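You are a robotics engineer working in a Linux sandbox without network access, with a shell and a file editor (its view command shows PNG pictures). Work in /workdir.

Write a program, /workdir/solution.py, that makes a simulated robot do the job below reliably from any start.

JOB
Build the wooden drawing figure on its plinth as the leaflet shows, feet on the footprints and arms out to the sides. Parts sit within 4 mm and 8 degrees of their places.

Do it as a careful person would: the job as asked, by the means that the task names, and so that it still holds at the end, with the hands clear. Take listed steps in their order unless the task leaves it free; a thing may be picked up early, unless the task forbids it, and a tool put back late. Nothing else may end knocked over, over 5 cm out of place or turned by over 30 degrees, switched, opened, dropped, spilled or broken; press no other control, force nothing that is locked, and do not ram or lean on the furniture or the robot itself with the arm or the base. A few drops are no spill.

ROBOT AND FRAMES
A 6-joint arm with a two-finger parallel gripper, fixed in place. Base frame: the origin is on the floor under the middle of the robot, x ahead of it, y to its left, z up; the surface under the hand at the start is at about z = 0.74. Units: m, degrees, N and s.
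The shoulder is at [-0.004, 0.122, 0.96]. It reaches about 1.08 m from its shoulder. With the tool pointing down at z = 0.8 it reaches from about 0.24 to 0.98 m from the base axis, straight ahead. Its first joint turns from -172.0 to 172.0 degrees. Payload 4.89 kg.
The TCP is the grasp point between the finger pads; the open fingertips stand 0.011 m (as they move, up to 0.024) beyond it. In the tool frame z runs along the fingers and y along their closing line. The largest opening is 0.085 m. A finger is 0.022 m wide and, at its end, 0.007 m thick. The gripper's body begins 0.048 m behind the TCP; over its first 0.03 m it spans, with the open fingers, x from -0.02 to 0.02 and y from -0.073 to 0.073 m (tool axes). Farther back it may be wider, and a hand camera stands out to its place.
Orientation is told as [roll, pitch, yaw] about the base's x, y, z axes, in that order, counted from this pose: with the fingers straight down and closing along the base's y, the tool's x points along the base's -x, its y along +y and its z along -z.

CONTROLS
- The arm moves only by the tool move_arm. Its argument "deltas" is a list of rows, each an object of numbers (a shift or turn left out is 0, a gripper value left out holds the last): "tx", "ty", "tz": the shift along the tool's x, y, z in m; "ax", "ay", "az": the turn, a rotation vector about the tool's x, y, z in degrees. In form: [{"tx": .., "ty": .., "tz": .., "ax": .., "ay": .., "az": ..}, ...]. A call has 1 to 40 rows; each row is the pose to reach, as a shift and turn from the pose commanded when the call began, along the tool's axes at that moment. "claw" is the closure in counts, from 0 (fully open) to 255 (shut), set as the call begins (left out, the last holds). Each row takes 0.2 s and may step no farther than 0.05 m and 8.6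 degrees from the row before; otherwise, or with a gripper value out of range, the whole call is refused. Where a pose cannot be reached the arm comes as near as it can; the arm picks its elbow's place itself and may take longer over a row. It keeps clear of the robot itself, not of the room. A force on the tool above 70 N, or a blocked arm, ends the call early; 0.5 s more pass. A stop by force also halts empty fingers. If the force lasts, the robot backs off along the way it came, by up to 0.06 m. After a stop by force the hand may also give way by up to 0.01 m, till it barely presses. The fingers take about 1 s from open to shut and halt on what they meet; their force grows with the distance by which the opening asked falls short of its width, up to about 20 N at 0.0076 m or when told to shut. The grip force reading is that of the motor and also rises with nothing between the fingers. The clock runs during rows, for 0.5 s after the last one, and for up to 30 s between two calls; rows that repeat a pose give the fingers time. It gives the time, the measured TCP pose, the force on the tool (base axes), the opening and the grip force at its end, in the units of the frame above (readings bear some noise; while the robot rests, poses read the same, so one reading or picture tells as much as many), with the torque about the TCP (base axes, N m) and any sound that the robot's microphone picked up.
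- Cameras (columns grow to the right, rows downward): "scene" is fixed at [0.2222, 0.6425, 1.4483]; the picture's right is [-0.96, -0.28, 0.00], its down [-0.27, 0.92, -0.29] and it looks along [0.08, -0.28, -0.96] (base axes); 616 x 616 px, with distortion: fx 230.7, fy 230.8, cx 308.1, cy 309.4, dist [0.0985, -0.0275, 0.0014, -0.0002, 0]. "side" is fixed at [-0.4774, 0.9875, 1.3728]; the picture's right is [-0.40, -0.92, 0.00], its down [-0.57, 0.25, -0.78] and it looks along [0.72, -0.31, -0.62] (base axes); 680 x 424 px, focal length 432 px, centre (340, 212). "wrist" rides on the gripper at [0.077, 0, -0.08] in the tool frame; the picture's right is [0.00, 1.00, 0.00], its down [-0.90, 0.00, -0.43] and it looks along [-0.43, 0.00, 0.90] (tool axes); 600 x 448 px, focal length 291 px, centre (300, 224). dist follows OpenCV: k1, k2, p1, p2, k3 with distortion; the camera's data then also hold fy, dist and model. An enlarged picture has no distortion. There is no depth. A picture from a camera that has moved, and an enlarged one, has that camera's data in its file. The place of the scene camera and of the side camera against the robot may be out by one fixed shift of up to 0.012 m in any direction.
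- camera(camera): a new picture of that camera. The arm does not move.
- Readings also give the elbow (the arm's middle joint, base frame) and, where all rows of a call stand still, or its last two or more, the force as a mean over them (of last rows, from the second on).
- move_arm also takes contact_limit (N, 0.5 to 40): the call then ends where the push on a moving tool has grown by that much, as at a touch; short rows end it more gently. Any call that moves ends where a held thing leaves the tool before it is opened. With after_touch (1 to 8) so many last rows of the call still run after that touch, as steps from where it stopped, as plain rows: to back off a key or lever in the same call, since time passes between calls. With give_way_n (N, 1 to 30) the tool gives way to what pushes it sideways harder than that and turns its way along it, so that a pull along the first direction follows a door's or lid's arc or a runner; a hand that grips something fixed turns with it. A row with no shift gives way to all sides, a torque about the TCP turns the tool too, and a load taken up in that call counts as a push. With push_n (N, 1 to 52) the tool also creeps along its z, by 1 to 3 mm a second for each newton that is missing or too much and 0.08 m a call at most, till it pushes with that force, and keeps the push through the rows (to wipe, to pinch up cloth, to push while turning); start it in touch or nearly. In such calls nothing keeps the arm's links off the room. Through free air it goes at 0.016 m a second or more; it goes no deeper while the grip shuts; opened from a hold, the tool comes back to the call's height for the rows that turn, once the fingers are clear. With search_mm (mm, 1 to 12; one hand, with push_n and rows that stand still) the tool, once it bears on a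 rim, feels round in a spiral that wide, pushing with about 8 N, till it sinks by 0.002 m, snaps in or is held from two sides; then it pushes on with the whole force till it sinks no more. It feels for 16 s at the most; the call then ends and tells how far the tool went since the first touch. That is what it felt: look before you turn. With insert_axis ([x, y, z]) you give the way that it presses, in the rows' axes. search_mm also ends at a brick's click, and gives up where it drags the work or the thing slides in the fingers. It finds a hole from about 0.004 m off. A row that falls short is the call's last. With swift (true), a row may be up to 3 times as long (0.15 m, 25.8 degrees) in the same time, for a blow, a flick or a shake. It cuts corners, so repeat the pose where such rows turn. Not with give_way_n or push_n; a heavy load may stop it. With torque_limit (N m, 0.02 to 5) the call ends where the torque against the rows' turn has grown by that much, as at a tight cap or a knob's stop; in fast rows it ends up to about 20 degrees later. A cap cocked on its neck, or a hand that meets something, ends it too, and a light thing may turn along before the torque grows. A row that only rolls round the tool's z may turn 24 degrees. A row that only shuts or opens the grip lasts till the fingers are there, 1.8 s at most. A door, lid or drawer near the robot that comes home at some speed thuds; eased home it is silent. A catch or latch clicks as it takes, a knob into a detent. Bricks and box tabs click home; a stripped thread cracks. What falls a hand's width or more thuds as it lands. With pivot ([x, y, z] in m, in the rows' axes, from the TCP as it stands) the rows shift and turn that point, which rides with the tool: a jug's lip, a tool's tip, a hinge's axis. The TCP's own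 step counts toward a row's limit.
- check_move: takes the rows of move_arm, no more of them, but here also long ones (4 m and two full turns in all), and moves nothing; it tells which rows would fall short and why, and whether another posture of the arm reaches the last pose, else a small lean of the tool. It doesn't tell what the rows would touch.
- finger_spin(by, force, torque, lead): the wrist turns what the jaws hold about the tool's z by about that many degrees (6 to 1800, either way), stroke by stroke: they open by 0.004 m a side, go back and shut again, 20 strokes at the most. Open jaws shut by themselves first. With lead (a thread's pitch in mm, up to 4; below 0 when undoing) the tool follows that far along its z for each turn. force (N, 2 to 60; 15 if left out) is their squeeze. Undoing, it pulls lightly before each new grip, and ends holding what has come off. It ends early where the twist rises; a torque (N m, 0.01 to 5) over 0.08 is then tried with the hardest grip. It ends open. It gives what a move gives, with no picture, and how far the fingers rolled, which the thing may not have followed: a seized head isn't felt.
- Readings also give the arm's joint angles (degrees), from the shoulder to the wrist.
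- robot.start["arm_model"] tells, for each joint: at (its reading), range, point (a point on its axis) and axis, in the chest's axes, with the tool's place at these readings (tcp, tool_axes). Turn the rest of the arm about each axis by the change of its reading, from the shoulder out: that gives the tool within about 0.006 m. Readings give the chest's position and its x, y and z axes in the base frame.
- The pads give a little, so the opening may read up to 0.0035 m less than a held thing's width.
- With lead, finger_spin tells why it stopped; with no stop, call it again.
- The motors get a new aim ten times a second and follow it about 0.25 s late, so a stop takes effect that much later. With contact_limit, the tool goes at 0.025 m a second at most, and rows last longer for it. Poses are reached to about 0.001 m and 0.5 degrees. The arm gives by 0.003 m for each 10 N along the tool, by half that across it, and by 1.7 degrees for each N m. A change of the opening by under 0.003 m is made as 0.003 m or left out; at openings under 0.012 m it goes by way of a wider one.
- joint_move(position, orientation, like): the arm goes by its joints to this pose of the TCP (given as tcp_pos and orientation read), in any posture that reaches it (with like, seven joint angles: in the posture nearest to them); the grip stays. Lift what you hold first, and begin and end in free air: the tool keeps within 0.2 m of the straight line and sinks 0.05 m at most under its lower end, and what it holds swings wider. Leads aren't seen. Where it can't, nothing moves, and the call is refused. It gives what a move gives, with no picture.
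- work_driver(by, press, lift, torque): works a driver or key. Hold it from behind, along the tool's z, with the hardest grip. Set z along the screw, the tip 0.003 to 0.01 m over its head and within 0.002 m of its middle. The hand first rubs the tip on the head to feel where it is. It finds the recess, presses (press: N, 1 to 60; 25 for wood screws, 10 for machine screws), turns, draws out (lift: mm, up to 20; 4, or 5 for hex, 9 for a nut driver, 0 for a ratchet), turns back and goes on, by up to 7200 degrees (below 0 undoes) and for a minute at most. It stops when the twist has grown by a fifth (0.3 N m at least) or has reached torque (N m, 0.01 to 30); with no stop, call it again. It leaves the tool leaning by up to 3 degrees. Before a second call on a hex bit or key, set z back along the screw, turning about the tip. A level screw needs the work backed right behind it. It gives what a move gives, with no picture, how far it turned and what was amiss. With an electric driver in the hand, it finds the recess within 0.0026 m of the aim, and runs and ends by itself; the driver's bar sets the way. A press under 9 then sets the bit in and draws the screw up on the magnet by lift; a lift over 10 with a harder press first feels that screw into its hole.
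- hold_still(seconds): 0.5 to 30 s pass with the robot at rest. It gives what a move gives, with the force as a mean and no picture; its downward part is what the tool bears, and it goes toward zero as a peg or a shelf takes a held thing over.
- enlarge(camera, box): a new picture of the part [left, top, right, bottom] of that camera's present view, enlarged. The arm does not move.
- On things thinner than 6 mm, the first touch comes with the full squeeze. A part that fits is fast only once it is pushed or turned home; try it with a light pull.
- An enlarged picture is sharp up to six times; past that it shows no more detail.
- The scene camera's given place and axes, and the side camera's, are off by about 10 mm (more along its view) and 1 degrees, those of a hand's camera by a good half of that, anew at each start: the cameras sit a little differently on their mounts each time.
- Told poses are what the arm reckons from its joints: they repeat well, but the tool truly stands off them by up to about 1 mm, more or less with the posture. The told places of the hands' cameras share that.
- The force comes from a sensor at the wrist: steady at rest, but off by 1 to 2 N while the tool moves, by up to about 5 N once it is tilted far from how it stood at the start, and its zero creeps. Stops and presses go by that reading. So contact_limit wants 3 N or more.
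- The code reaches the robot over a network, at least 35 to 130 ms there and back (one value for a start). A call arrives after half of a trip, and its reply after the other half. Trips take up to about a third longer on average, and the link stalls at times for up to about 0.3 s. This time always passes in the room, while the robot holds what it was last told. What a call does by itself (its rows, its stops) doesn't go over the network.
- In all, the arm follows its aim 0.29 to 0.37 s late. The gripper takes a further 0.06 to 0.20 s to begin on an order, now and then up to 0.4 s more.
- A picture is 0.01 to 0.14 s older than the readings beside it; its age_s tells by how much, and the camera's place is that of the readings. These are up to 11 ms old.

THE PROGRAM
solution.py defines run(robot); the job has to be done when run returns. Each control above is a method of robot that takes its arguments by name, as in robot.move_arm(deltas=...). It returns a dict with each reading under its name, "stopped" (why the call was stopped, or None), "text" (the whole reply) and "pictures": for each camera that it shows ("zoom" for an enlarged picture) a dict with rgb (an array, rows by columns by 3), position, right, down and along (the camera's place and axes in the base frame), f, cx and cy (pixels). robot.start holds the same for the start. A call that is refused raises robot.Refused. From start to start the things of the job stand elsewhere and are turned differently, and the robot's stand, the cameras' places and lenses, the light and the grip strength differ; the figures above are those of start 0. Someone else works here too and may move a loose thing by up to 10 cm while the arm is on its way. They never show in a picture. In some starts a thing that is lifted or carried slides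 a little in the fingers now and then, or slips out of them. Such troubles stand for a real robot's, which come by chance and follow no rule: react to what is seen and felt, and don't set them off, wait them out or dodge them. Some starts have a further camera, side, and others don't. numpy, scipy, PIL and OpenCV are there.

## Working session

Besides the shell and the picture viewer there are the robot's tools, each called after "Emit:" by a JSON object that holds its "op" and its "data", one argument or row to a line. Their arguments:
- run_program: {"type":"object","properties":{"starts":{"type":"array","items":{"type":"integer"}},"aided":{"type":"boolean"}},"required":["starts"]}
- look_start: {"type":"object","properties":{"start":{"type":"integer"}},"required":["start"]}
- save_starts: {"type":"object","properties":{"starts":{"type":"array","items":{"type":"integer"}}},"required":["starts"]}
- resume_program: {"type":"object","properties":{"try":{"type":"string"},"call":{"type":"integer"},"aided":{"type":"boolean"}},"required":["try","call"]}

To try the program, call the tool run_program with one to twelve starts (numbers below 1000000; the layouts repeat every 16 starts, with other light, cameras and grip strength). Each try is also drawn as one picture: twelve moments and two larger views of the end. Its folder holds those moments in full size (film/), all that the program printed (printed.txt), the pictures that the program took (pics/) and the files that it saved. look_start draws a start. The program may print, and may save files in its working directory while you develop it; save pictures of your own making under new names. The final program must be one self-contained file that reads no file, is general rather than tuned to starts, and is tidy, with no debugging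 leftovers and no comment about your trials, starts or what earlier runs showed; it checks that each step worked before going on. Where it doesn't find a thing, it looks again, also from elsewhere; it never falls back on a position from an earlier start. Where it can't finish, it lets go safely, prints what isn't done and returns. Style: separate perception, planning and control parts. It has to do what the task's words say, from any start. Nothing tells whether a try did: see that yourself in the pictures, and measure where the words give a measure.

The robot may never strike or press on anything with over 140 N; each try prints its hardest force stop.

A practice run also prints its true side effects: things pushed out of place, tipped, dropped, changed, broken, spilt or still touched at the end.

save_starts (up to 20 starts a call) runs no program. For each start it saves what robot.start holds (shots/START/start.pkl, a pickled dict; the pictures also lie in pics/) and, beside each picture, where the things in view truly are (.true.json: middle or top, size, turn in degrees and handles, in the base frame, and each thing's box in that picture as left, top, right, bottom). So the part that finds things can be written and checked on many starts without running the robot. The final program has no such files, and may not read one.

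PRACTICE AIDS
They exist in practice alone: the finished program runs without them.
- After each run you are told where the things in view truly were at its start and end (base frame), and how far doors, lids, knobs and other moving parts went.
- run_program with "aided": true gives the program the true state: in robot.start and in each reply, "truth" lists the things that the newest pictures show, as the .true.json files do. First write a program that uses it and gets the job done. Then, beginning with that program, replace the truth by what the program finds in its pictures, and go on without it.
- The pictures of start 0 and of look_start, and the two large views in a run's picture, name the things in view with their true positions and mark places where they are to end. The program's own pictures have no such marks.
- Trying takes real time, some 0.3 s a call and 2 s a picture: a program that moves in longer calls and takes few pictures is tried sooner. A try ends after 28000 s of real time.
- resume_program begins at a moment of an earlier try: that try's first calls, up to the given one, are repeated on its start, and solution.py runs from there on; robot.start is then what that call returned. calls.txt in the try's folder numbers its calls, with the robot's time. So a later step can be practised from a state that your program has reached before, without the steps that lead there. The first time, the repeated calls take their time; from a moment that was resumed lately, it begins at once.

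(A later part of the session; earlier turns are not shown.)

```bash
cd /workdir; ls; wc -l src/*.py dev.py; cat build.sh
```

```text
build.sh
cal0.py
d1.py
d2.py
d3.py
d4.py
d5.py
d6.py
d7.py
d8.py
d9.py
dev.py
exp1.py
exp2.py
exp3.py
exp4.py
exp4r.py
exp5.py
exp6.py
exp7.py
exp_common.py
fit0.py
lib0.py
mount004.npy
o1.txt
o2.txt
old
pics
rect0.py
runs
shape0.py
shape1.py
shots
show.py
solution.py
src
start0
t1.py
t2.py
t3.py
v
    91 src/a_geometry.py
   257 src/b_shapes.py
   304 src/c_vision.py
   328 src/d_survey.py
   178 src/e_kinematics.py
   169 src/f_grasps.py
   186 src/f_plan.py
   117 src/g_arm.py
   194 src/h_scout.py
   192 src/i_builder.py
    73 dev.py
  2089 total
#!/bin/bash
cd /workdir; cat src/*.py "$@" > solution.py; python3 -c "import solution"
```

```bash
cd /workdir; cat src/a_geometry.py src/b_shapes.py
```

```text
"""Builds the wooden drawing figure on its plinth, in the order of the leaflet."""
import copy
import functools
import itertools
from collections import Counter
from dataclasses import dataclass, field, replace

import cv2
import numpy as np
from scipy import ndimage
from scipy.optimize import linear_sum_assignment
from scipy.spatial import ConvexHull, cKDTree
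from scipy.spatial.transform import Rotation

# ======================================================================================
# Geometry. Lengths are metres, poses are 4 x 4 matrices.
# ======================================================================================

MM = 0.001
DEG = np.pi / 180
X, Y, Z = np.eye(3)
TOOL_DOWN = np.diag([-1.0, 1.0, -1.0])


def unit(v):
    return np.asarray(v, float) / (np.linalg.norm(v) + 1e-12)


def turn(rotvec):
    return cv2.Rodrigues(np.asarray(rotvec, float))[0]


def turn_vector(rotation):
    return Rotation.from_matrix(rotation).as_rotvec()


def pose_of(position=(0, 0, 0), rotation=np.eye(3)):
    pose = np.eye(4)
    pose[:3, :3], pose[:3, 3] = rotation, position
    return pose


def inverse(pose):
    return pose_of(-pose[:3, :3].T @ pose[:3, 3], pose[:3, :3].T)


def apply(pose, points):
    return np.asarray(points) @ pose[:3, :3].T + pose[:3, 3]


def shifted(pose, offset):
    return pose_of(pose[:3, 3] + offset, pose[:3, :3])


def yaw_of(pose):
    return np.arctan2(pose[1, 0], pose[0, 0])


def wrap(angle):
    return (angle + np.pi) % (2 * np.pi) - np.pi


def heading(angle):
    return np.array([np.cos(angle), np.sin(angle), 0.0])


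def angle_between(a, b):
    return np.arccos(np.clip(unit(a) @ unit(b), -1, 1))


def swing(a, b):
    """The smallest rotation that takes direction a to direction b."""
    axis = np.cross(a, b)
    if np.linalg.norm(axis) < 1e-9:
        axis = np.cross(a, X if abs(a[0]) < 0.9 else Y)
    return turn(unit(axis) * angle_between(a, b))


def gap(a, b):
    """Distance and angle between two poses."""
    return np.linalg.norm(a[:3, 3] - b[:3, 3]), np.linalg.norm(turn_vector(a[:3, :3].T @ b[:3, :3]))


class Trouble(Exception):
    """A step that did not work."""


class NoWay(Trouble):
    """A move that could not be planned, so that nothing has moved."""


# ======================================================================================
# The kit. Each shape is a union of convex pieces, given in mm. Its origin is the middle
# of its underside at the socket, z is up, and +y points to the figure's back.
# ======================================================================================

PEG_LENGTH = 10.2 * MM
PEG_RADIUS = 3.0 * MM


def loft(sections, x=0.0, y=0.0, sides=40):
    """Points of stacked ellipses (z, half width[, half depth])."""
    a = np.arange(sides) * 2 * np.pi / sides
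    return np.concatenate([np.c_[x + s[1] * np.cos(a), y + s[-1] * np.sin(a), np.full(sides, s[0])]
                           for s in sections])


def ball(centre, radius, bottom, top, x=0.0):
    a = np.linspace(*np.arcsin(np.clip((np.array([bottom, top]) - centre) / radius, -1, 1)), 8)
    return loft(list(zip(centre + radius * np.sin(a), radius * np.cos(a))), x)


def peg(z, x=0.0, y=0.0):
    return loft([(z, 2.95), (z + 8.9, 2.95), (z + 10.1, 1.8)], x, y, 20)


def slab(width, length, corner, heights, x=0.0, y=0.0):
    a = np.linspace(0, np.pi / 2, 6)
    return np.array([(x + sx * (width / 2 - corner + corner * np.cos(t)),
                      y + sy * (length / 2 - corner + corner * np.sin(t)), z)
                     for sx in (-1, 1) for sy in (-1, 1) for t in a for z in heights])


class Piece:
    """A convex solid, with the look that it has against its surroundings."""

    def __init__(self, points, look="wood"):
        hull = ConvexHull(np.asarray(points, float) * MM)
        self.points = hull.points[hull.vertices]
        self.faces = hull.points[hull.simplices]
        self.planes = np.unique(hull.equations.round(5), axis=0)
        self.look = look

    def depth(self, points):
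        """How far points lie inside; negative outside."""
        return -(points @ self.planes[:, :3].T + self.planes[:, 3]).max(1)

    def hides(self, eye, points, margin):
        """Whether the piece, grown by the margin, stands between the eye and each point."""
        near = self.planes[:, :3] @ eye + self.planes[:, 3] - margin
        far = points @ self.planes[:, :3].T + self.planes[:, 3] - margin
        share = near / (near - far + 1e-12)
        enter = np.where(near > 0, np.where(far < 0, share, 2.0), 0.0).max(1)
        leave = np.where((near <= 0) & (far > 0), share, 1.0).min(1)
        return enter < leave


class Shape:
    def __init__(self, name, pieces, symmetry=1, pegs=()):
        self.name = name
        self.pieces = [piece if isinstance(piece, Piece) else Piece(piece) for piece in pieces]
        self.points = np.concatenate([piece.points for piece in self.pieces])
        self.symmetry = symmetry  # equal looks per turn about z; 0 for a round part
        self.pegs = np.array(pegs, float).reshape(-1, 3) * MM

    @functools.lru_cache(maxsize=None)
    def skin(self, spacing):
        """Points all over the surface."""
        faces = np.concatenate([piece.faces for piece in self.pieces])
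        count = int(np.linalg.norm(faces - np.roll(faces, 1, 1), axis=2).max() / spacing) + 2
        shares = np.array([(i, j, count - i - j) for i in range(count + 1) for j in range(count + 1 - i)]) / count
        points = (shares @ faces).reshape(-1, 3)
        cells = np.round(points / spacing).astype(np.int64) @ (1, 1 << 12, 1 << 24)
        return points[np.unique(cells, return_index=True)[1]]

    def middle(self):
        """The centre of mass."""
        samples = np.random.default_rng(0).uniform(self.points.min(0), self.points.max(0), (20000, 3))
        inside = samples[np.any([piece.depth(samples) > 0 for piece in self.pieces], 0)]
        return inside.mean(0) * ((1, 1, 1) if self.symmetry == 1 else Z)

    def rests(self):
        """The poses in which the shape can rest on a level floor at the origin, the upright one first."""
        faces = ConvexHull(self.points).equations
        downs, heights = faces[:, :3], -faces[:, 3] - faces[:, :3] @ self.middle
        chosen = [-Z]
        for index in np.argsort(heights):
            down = downs[index]
            lowest = heights[index] <= np.max((self.points - self.middle) @ down_cone(down, 14 * DEG).T, 0).min() + 2e-5
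            known = any(angle_between(pose[:3, :3] @ down, other) < 25 * DEG
                        for pose in alike(self, np.eye(4)) for other in chosen)
            if lowest and not known:
                chosen.append(down)
        return [stood(self, swing(down, -Z), (0, 0, 0)) for down in chosen]


def down_cone(down, angle):
    return np.array([swing(Z, down) @ unit(Z + angle * heading(k * 45 * DEG)) for k in range(8)])


def stood(shape, rotation, spot):
    """The pose with this rotation that has the shape's middle over the spot and its lowest point level with it."""
    return pose_of(spot - np.r_[rotation[:2] @ shape.middle, np.min(shape.points @ rotation[2])], rotation)


def alike(shape, pose):
    """The poses in which a shape looks the same."""
    count = shape.symmetry or 24
    return [pose @ pose_of(rotation=turn(Z * 2 * np.pi * k / count)) for k in range(count)]


FOOT = Shape("foot", [
    [(s * w, y, z) for w, y in ((6.3, 11.0), (8.5, 5.5), (10.45, -20.3), (6.5, -31.1))
     for s in (-1, 1) for z in (0, 13.6)],
    ball(18.0, 7.45, 13.4, 23.2), peg(23.2)], pegs=[(0, 0, 23.2)])
SHIN = Shape("shin", [
    loft([(0, 6.55), (36.1, 9.15), (50.1, 7.85)]), ball(54.3, 8.4, 50, 60.2), peg(60.2)],
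    symmetry=0, pegs=[(0, 0, 60.0)])
THIGH = Shape("thigh", [
    loft([(0, 8.15), (20.7, 10.35), (42.2, 12.0), (56.0, 10.15)]), ball(60.6, 10.4, 55.9, 68.0), peg(68.0)],
    symmetry=0, pegs=[(0, 0, 67.9)])
PELVIS = Shape("pelvis", [
    loft([(0, 26.15, 15.6), (12.5, 27.0, 16.3), (23.5, 24.1, 14.55), (30.9, 16.95, 10.15)]),
    ball(35.7, 11.4, 30.8, 43.8), peg(43.8)], symmetry=2, pegs=[(0, 0, 43.8)])
CHEST = Shape("chest", [
    loft([(0, 14.9, 10.1), (13.6, 18.55, 12.75), (31.0, 23.5, 16.0), (46.4, 24.45, 16.6), (55.9, 19.9, 13.4)]),
    ball(62.5, 7.35, 55.8, 67.6), peg(67.6), slab(87.4, 15.7, 4.8, (30.8, 37.3)), peg(37.3, -36), peg(37.3, 36)],
    symmetry=2, pegs=[(0, 0, 67.5), (-36, 0, 37.2), (36, 0, 37.2)])
HEAD = Shape("head", [
    loft([(0, 5.6), (4.2, 9.3), (12, 12.65), (21.8, 14.65), (31.6, 13.3), (38.8, 9.0), (40, 3.0)])], symmetry=0)
UPPER_ARM = Shape("upper arm", [
    ball(8.8, 9.75, 0, 18.4), loft([(6, 5.9), (18, 8.05), (32, 7.85), (45, 6.25)])[:, ::-1] + (0, 0, 8.8),
    ball(7.8, 8.4, 0, 15.6, 51), peg(15.6, 51)], pegs=[(51, 0, 15.6)])
FOREARM = Shape("forearm", [
    loft([(0, 6.75), (13.1, 7.9), (46.2, 5.3)]),
    loft([(46.1, 4.7, 2.5), (52.7, 7.75, 4.4), (60.5, 7.95, 4.45), (68.5, 5.05, 2.8), (70.3, 2.1, 1.3)])], symmetry=2)
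PLINTH = Shape("plinth", [
    Piece(loft([(0, 60.0), (0.5, 61.3), (1.8, 61.8), (17.5, 61.8), (19.3, 61.1), (20, 59.3)], sides=72), "dark"),
    Piece(slab(22.2, 47.3, 7.3, (20.5, 20.7), -15, -3.4), "light"),
    Piece(slab(22.2, 47.3, 7.3, (20.5, 20.7), 15, -3.4), "light"),
    peg(20.7, -15, 8.15), peg(20.7, 15, 8.15)], pegs=[(-15, 8.15, 20), (15, 8.15, 20)])


@dataclass(eq=False)
class Thing:
    shape: Shape
    pose: np.ndarray

    @property
    def points(self):
        return apply(self.pose, self.shape.points)

    @property
    def middle(self):
        return apply(self.pose, self.shape.middle)

    @property
    def upright(self):
        return self.pose[2, 2] > np.cos(12 * DEG)

    def turn_from(self, pose):
        """The angle by which the thing is turned from a pose, not counting turns that leave it looking the same."""
        if not self.shape.symmetry:
            return angle_between(self.pose[:3, 2], pose[:3, 2])
        return min(gap(self.pose, other)[1] for other in alike(self.shape, pose))


@dataclass(eq=False)
class Step:
    """A place in the figure: a part that goes down onto pegs (step, number of its peg)."""
    name: str
    shape: Shape
    pegs: list = field(default_factory=list)
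    yaw: float = 0.0
    thing: Thing = None

    @property
    def parents(self):
        return [parent for parent, _ in self.pegs]

    def drawn(self, plinth):
        """The part's pose as the leaflet draws it."""
        if not self.pegs:
            return plinth
        seats = [apply(parent.drawn(plinth), parent.shape.pegs[number]) for parent, number in self.pegs]
        return pose_of(np.mean(seats, 0), turn(Z * (yaw_of(plinth) + self.yaw)))

    @property
    def socket(self):
        """Where the part's origin belongs, on the pegs as they stand now."""
        return np.mean([apply(parent.thing.pose, parent.shape.pegs[number]) for parent, number in self.pegs], 0)

    @property
    def play(self):
        """About how far the part may lean on its peg (radians): the arms' weight tips the parts from the chest up."""
        return {PLINTH: 0.001, FOOT: 0.003, SHIN: 0.008, THIGH: 0.01, PELVIS: 0.01, HEAD: 0.02}.get(self.shape, 0.07)

    def yaw_error(self, plinth):
        count = self.shape.symmetry
        return count and abs(wrap((yaw_of(self.thing.pose) - yaw_of(plinth) - self.yaw) * count)) / count

    @property
    def yaw_limit(self):
        return (4 if self.shape in (CHEST, UPPER_ARM) else 8) * DEG

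    def seat(self, plinth):
        """The part's pose on the pegs as they stand now."""
        up = np.mean([parent.thing.pose[:3, 2] for parent in self.parents], 0)
        yaw = yaw_of(plinth) + self.yaw
        if len(self.pegs) == 2:
            first, second = (apply(parent.thing.pose, parent.shape.pegs[number]) for parent, number in self.pegs)
            yaw = np.arctan2(*(second - first)[1::-1])
        return pose_of(self.socket, swing(Z, up) @ turn(Z * yaw))


def leaflet_steps():
    sides = ("right", "left")
    plinth = Step("plinth", PLINTH)
    feet = [Step(f"{side} foot", FOOT, [(plinth, k)]) for k, side in enumerate(sides)]
    shins = [Step(f"{side} shin", SHIN, [(foot, 0)]) for foot, side in zip(feet, sides)]
    thighs = [Step(f"{side} thigh", THIGH, [(shin, 0)]) for shin, side in zip(shins, sides)]
    pelvis = Step("pelvis", PELVIS, [(thigh, 0) for thigh in thighs])
    chest = Step("chest", CHEST, [(pelvis, 0)])
    head = Step("head", HEAD, [(chest, 0)])
    arms = [Step(f"{side} upper arm", UPPER_ARM, [(chest, k + 1)], np.pi * (1 - k)) for k, side in enumerate(sides)]
    forearms = [Step(f"{side} forearm", FOREARM, [(arm, 0)]) for arm, side in zip(arms, sides)]
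    return [plinth, *feet, *shins, *thighs, pelvis, chest, head, *arms, *forearms]


# The hand, as boxes in the tool frame: (half width, inner y, outer y, back z, front z), mirrored in y.

CAMERA_ON_TOOL = pose_of((0.077, 0, -0.08), Rotation.from_matrix(
    np.array([[0, 1, 0], [-0.9033, 0, -0.429], [-0.429, 0, 0.9033]]).T).as_matrix())
WIDEST = 0.085


def fingertips(opening):
    """How far the fingertips stand beyond the TCP."""
    return 0.023 - 0.012 * (max(opening - 0.015, 0) / 0.07) ** 2


def finger_boxes(opening):
    side, tip = opening / 2, fingertips(opening)
    return np.array([(0.011, side, side + 0.007, tip - 0.038, tip),
                     (0.0135, side + 0.005, side + 0.014, tip - 0.045, tip - 0.014),
                     (0.016, side + 0.003, side + 0.024, -0.048, tip - 0.034),
                     (0.02, side + 0.003, min(side + 0.045, 0.068), -0.048, tip - 0.048),
                     (0.02, -0.001, min(side + 0.055, 0.073), -0.08, -0.048)])


@functools.lru_cache(maxsize=None)
def hand_shape(opening):
    return Shape("hand", [[(x, side * y, z) for x in (-half, half) for y in (inner, outer) for z in (back, front)]
                          for half, inner, outer, back, front in finger_boxes(opening) / MM for side in (-1, 1)])
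```

```bash
cd /workdir; cat src/c_vision.py
```

```text
# ======================================================================================
# Perception, part 1: pictures, and shapes fitted to their outlines
# ======================================================================================

MOUNT_SPREAD = (0.007, 0.007, 0.014, 0.012, 0.012, 0.012)


class View:
    """A wrist picture. mount is the camera's true seat against its told one; screens are the hand and its load."""

    def __init__(self, picture, tool, mount, screens=()):
        self.rgb = picture.get("rgb")
        self.tool, self.mount, self.screens = tool, mount, list(screens)
        self.focal = picture["f"]
        self.centre = np.array([picture["cx"], picture["cy"]]) - 0.5
        self.size = np.array(self.rgb.shape[1::-1])
        self.white = np.zeros(3)
        self.blurred = {}

    @property
    def pose(self):
        return self.tool @ CAMERA_ON_TOOL @ self.mount

    def adopt(self, mount, white):
        self.mount, self.white, self.blurred = mount, white, {}

    def from_tool(self):
        """The same picture with the tool at the origin, past the bare hand."""
        view = copy.copy(self)
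        view.tool, view.screens = np.eye(4), [Thing(self.screens[0].shape, np.eye(4))]
        return view

    def local(self, points):
        pose = self.pose
        return (np.asarray(points) - pose[:3, 3]) @ pose[:3, :3]

    def project(self, points):
        local = self.local(points)
        return local[..., :2] / np.maximum(local[..., 2:], 0.01) * self.focal + self.centre

    def contains(self, pixels, margin=0):
        return np.all((pixels >= margin) & (pixels <= self.size - 1 - margin), axis=-1)

    def pixel_size(self, point):
        return max(self.local(point)[2], 0.02) / self.focal

    def rays(self, pixels):
        flat = (np.asarray(pixels, float) - self.centre) / self.focal
        return np.concatenate([flat, np.ones_like(flat[..., :1])], -1) @ self.pose[:3, :3].T

    def tones(self, blur):
        """Lightness, yellowness and redness as logarithms, so that shade changes only the first."""
        blur = round(2 * blur) / 2
        if blur not in self.blurred:
            smooth = cv2.GaussianBlur(self.rgb.astype(np.float32), (0, 0), max(blur, 0.7))
            red, green, blue = np.moveaxis(np.log(smooth + 8) - self.white.astype(np.float32), 2, 0)
            self.blurred[blur] = np.dstack([(red + green + blue) / 3, green - blue, red - green])
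        return self.blurred[blur]

    def sample(self, image, pixels):
        return cv2.remap(image, pixels.astype(np.float32), None, cv2.INTER_LINEAR, borderMode=cv2.BORDER_REPLICATE)

    def silhouette(self, things):
        mask = np.zeros(self.rgb.shape[:2], np.uint8)
        for thing in things:
            for piece in thing.shape.pieces:
                corners = np.round(self.project(apply(thing.pose, piece.points)) * 8).astype(np.int32)
                cv2.fillConvexPoly(mask, cv2.convexHull(corners), 1, shift=3)
        return mask


def woodness(tones):
    """From 0 to 1: how much a tone looks like the figure's pale wood, which is more yellow than red."""
    yellow, red = tones[..., 1], tones[..., 2]
    return np.clip(np.minimum.reduce([(yellow - 0.07) / 0.12, (yellow - red + 0.06) / 0.08, (0.72 - yellow) / 0.1]), 0, 1)


def edge_strength(inner, outer, look):
    """From 0 to 1: how much a change of tone looks like the outline of a piece."""
    change = inner - outer
    if look == "wood":
        size = np.sqrt(change[..., 0] ** 2 + 6 * change[..., 1] ** 2 + 3 * change[..., 2] ** 2)
    else:
        size = np.maximum(change[..., 0] * (1 if look == "light" else -1), 0)
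    return size / (size + 0.12)


def plausibility(inner, look):
    return 0.1 + 0.9 * woodness(inner) if look == "wood" else 1.0


def rim(view, corners, spacing):
    """Evenly spaced points on a convex piece's outline, with their outward normals in the picture."""
    pixels = view.project(corners)
    order = cv2.convexHull(pixels.astype(np.float32), returnPoints=False).ravel()
    corners, pixels = corners[order], pixels[order]
    sides = np.roll(pixels, -1, 0) - pixels
    lengths = np.linalg.norm(sides, axis=1) + 1e-9
    normals = sides[:, ::-1] * (1, -1) / lengths[:, None]
    normals *= np.sign(np.sum(normals * (pixels - pixels.mean(0))))
    ends = np.r_[0, np.cumsum(lengths)]
    along = np.arange(0.5 * spacing, ends[-1], max(spacing, ends[-1] / 1500))
    side = np.searchsorted(ends, along) - 1
    share = ((along - ends[side]) / lengths[side])[:, None]
    return (1 - share) * corners[side] + share * np.roll(corners, -1, 0)[side], normals[side]


def unhidden(view, points, thing, margin, but=None):
    """Which points the thing leaves in sight."""
    free = np.ones(len(points), bool)
    pixels, back = view.project(points), inverse(thing.pose)
    eye, slack = apply(back, view.pose[:3, 3]), max(margin, 0) * view.focal / 0.04
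    for piece in thing.shape.pieces:
        corners = view.project(apply(thing.pose, piece.points))
        near = free & np.all((pixels > corners.min(0) - slack) & (pixels < corners.max(0) + slack), 1)
        if piece is not but and near.any():
            free[near] = ~piece.hides(eye, apply(back, points[near]), margin)
    return free


def outline(view, thing, others, spacing):
    """The thing's visible outline: points, picture normals and the looks of their pieces."""
    found = []
    for piece in thing.shape.pieces:
        points, normals = rim(view, apply(thing.pose, piece.points), spacing)
        keep = view.contains(view.project(points), 5)
        keep[keep] = unhidden(view, points[keep], thing, -0.1 * MM, piece)
        found.append((points[keep], normals[keep], np.full(keep.sum(), piece.look, object)))
    points, normals, looks = (np.concatenate(column) for column in zip(*found))
    keep = np.ones(len(points), bool)
    for other, margin in [(o, 1.2 * MM) for o in view.screens] + [(o, -0.1 * MM) for o in others]:
        if other is not thing and keep.any():
            keep[keep] = unhidden(view, points[keep], other, margin)
    return points[keep], normals[keep], looks[keep]


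def find_edges(view, pixels, normals, looks, reach):
    """Edges along each normal within reach (pixels): their offsets and their weights."""
    stride = max(1.0, reach / 10)
    steps = np.arange(-int(reach / stride) - 5, int(reach / stride) + 3) * stride
    lines = pixels[:, None] + normals[:, None] * steps[:, None]
    across = normals[:, None, ::-1] * (-1.5, 1.5) * stride
    tones = sum(view.sample(view.tones(0.6 * stride), lines + k * across) for k in (-1, 0, 1)) / 3
    strength, likely = np.zeros((2, len(pixels), len(steps) - 4))
    for look in set(looks):
        these = tones[looks == look]
        strength[looks == look] = edge_strength(these[:, 2:-2], these[:, 4:], look)
        likely[looks == look] = plausibility(these[:, :-4], look)
    before, here, after = strength[:, :-2], strength[:, 1:-1], strength[:, 2:]
    shift = np.clip(0.5 * (after - before) / (2 * here - before - after + 1e-9), -0.5, 0.5)
    weights = np.where((here > before) & (here >= after), np.maximum(here - 0.15, 0) / 0.85, 0)
    return steps[4:-2] + shift * stride, weights * likely[:, 1:-1]


def motion_rows(points, direction, frame):
    """How a small shift and turn of the frame moves each point along its direction."""
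    axes = frame[:3, :3]
    return np.c_[direction @ axes, np.cross(points - frame[:3, 3], direction) @ axes]


def picture_slopes(view, points, normals):
    """The directions in which a point's motion shows along a picture normal, in metres at the point."""
    local = view.local(points)
    return np.c_[normals, -np.sum(normals * local[:, :2], 1) / local[:, 2]] @ view.pose[:3, :3].T


class Body:
    """A thing whose pose is sought. It may shift and turn in its frame by about spread, and rides on its parent."""

    def __init__(self, thing, spread, frame=None, parent=None):
        self.start, self.parent = thing.pose, parent
        self.thing = Thing(thing.shape, thing.pose)
        self.frame = pose_of(thing.pose[:3, 3]) if frame is None else frame
        self.spread = np.maximum(np.asarray(spread, float), 1e-6)
        self.state = np.zeros(6)
        self.support, self.length, self.doubt = 0.0, 0.0, self.spread

    @property
    def carried(self):
        return np.eye(4) if self.parent is None else self.parent.motion

    @property
    def motion(self):
        return self.carried @ self.frame @ pose_of(self.state[:3], turn(self.state[3:])) @ inverse(self.frame)

    @property
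    def pose(self):
        return self.motion @ self.start

    @property
    def frame_now(self):
        return self.carried @ self.frame @ pose_of(self.state[:3])


class Fitter:
    """Fits bodies to pictures: a random search for the rough pose, then least squares on the edges."""

    def __init__(self, views, bodies, others=()):
        self.views, self.bodies = views, bodies
        self.things = [body.thing for body in bodies] + list(others)
        self.random = np.random.default_rng(0)

    def outlines(self, body, spacing):
        for each in self.bodies:
            each.thing.pose = each.pose
        for view in self.views:
            scale = view.pixel_size(body.thing.pose[:3, 3])
            points, normals, looks = outline(view, body.thing, self.things, max(2.0, spacing / scale))
            if len(points):
                yield view, scale, points, normals, looks, max(2.0 * scale, spacing)

    def sweep(self, body, share, grain):
        """Tries many poses round the present one and keeps the one whose outline meets most edges."""
        tries = np.r_[[np.zeros(6)], self.random.normal(size=(500, 6)) * body.spread * share]
        score = -0.5 * np.sum(((body.state + tries) / body.spread) ** 2, 1)
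        for view, scale, points, normals, looks, _ in self.outlines(body, 2.5 * MM):
            flows = [motion_rows(points, picture_slopes(view, points, np.tile(axis, (len(points), 1))),
                                 body.frame_now) * (view.focal / view.local(points)[:, 2:]) for axis in np.eye(2)]
            pixels = view.project(points) + np.stack([tries @ flow.T for flow in flows], -1)
            span = max(1.0, grain / scale)
            inner, outer = (view.sample(view.tones(0.6 * span), pixels + k * span * normals) for k in (-1, 1))
            for look in set(looks):
                these = looks == look
                score += 3 * np.sum(edge_strength(inner[:, these], outer[:, these], look)
                                    * plausibility(inner[:, these], look), 1)
        body.state = body.state + tries[score.argmax()]

    def measure(self, reach, with_mount):
        """For all outline points: motion rows, edge offsets (m), edge weights, owner, length and pixel size."""
        found = []
        for index, body in enumerate(self.bodies):
            for view, scale, points, normals, looks, spacing in self.outlines(body, 0.7 * MM):
                offsets, weights = find_edges(view, view.project(points), normals, looks, max(3, reach / scale))
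                best = np.argsort(-weights, 1)[:, :4]
                slopes = picture_slopes(view, points, normals)
                rows = np.zeros((len(points), len(self.bodies) + 1, 6))
                link = body
                while link is not None:
                    rows[:, self.bodies.index(link)] = motion_rows(points, slopes, link.frame_now)
                    link = link.parent
                rows[:, -1] = -motion_rows(points, slopes, view.pose) * with_mount
                sizes = view.local(points)[:, 2] / view.focal
                found.append((rows.reshape(len(points), -1), np.take_along_axis(offsets, best, 1) * sizes[:, None],
                              np.take_along_axis(weights, best, 1), np.full(len(points), index),
                              np.full(len(points), spacing), sizes))
        return [np.concatenate(column) for column in zip(*found)]

    def refine(self, reach, mount_state=None):
        """One round of least squares, in which each outline point draws toward the edges near it."""
        found = self.measure(reach, mount_state is not None)
        if not found:
            return np.zeros(6)
        rows, offsets, weights, owner, lengths, sizes = found
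        state = np.concatenate([body.state for body in self.bodies] + [np.zeros(6) if mount_state is None
                                                                        else mount_state])
        prior = 1 / np.concatenate([body.spread for body in self.bodies] + [MOUNT_SPREAD]) ** 2
        finest = np.maximum(0.15 * MM, 0.6 * sizes)
        step = np.zeros(len(state))
        for width in np.geomspace(0.5 * reach, 0.2 * reach, 8):
            width = np.maximum(width, finest)
            pull = weights * np.exp(-0.5 * ((offsets - (rows @ step)[:, None]) / width[:, None]) ** 2)
            total = pull.sum(1)
            aim = np.sum(pull * offsets, 1) / (total + 1e-9)
            trust = total / (total + 0.15) * lengths / (6 * MM) / np.maximum(0.5 * width, 1.5 * finest) ** 2
            normal = rows.T @ (trust[:, None] * rows) + np.diag(prior)
            step = np.linalg.solve(normal, rows.T @ (trust * aim) - prior * state)
        close = np.abs(offsets - (rows @ step)[:, None]) < np.maximum(0.3 * MM, sizes)[:, None]
        met = np.clip(np.max(weights * close, 1) / 0.25, 0, 1)
        doubt = np.sqrt(np.diag(np.linalg.inv(normal)))
        for index, body in enumerate(self.bodies):
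            body.state = body.state + step[6 * index:6 * index + 6]
            body.doubt = doubt[6 * index:6 * index + 6]
            body.length = np.sum((lengths * met)[owner == index])
            body.support = body.length / max(np.sum(lengths[owner == index]), 1e-6)
        return step[-6:]

    def run(self):
        for body in self.bodies:
            lever = np.linalg.norm(apply(body.start, body.thing.shape.points) - body.frame[:3, 3], axis=1).max()
            size = max(body.spread[:3].max(), 0.6 * lever * body.spread[3:].max())
            share = 1.0
            while share * size > 0.9 * MM:
                self.sweep(body, share, np.clip(0.4 * share * size, 0.6 * MM, 2.5 * MM))
                share *= 0.5
        for reach in (2.0, 1.2, 0.8):
            self.refine(reach * MM)
        return self.bodies


def fit(views, thing, spread, frame=None, others=()):
    return Fitter(views, [Body(thing, spread, frame)], [other for other in others if other is not thing]).run()[0]


def calibrate(views, plinth):
    """Finds the wrist camera's true seat and the plinth's pose from several views of the plinth."""
    body = Body(plinth, [0.02, 0.02, 0.01, 0, 0, 0.3])
    fitter, state = Fitter(views, [body]), np.zeros(6)
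    for reach in (14, 12, 9, 6, 4, 2, 1.2, 0.8):
        for view in views:
            view.mount = pose_of(state[:3], turn(state[3:]))
        state = state + fitter.refine(reach * MM, state)
    return pose_of(state[:3], turn(state[3:])), body
```

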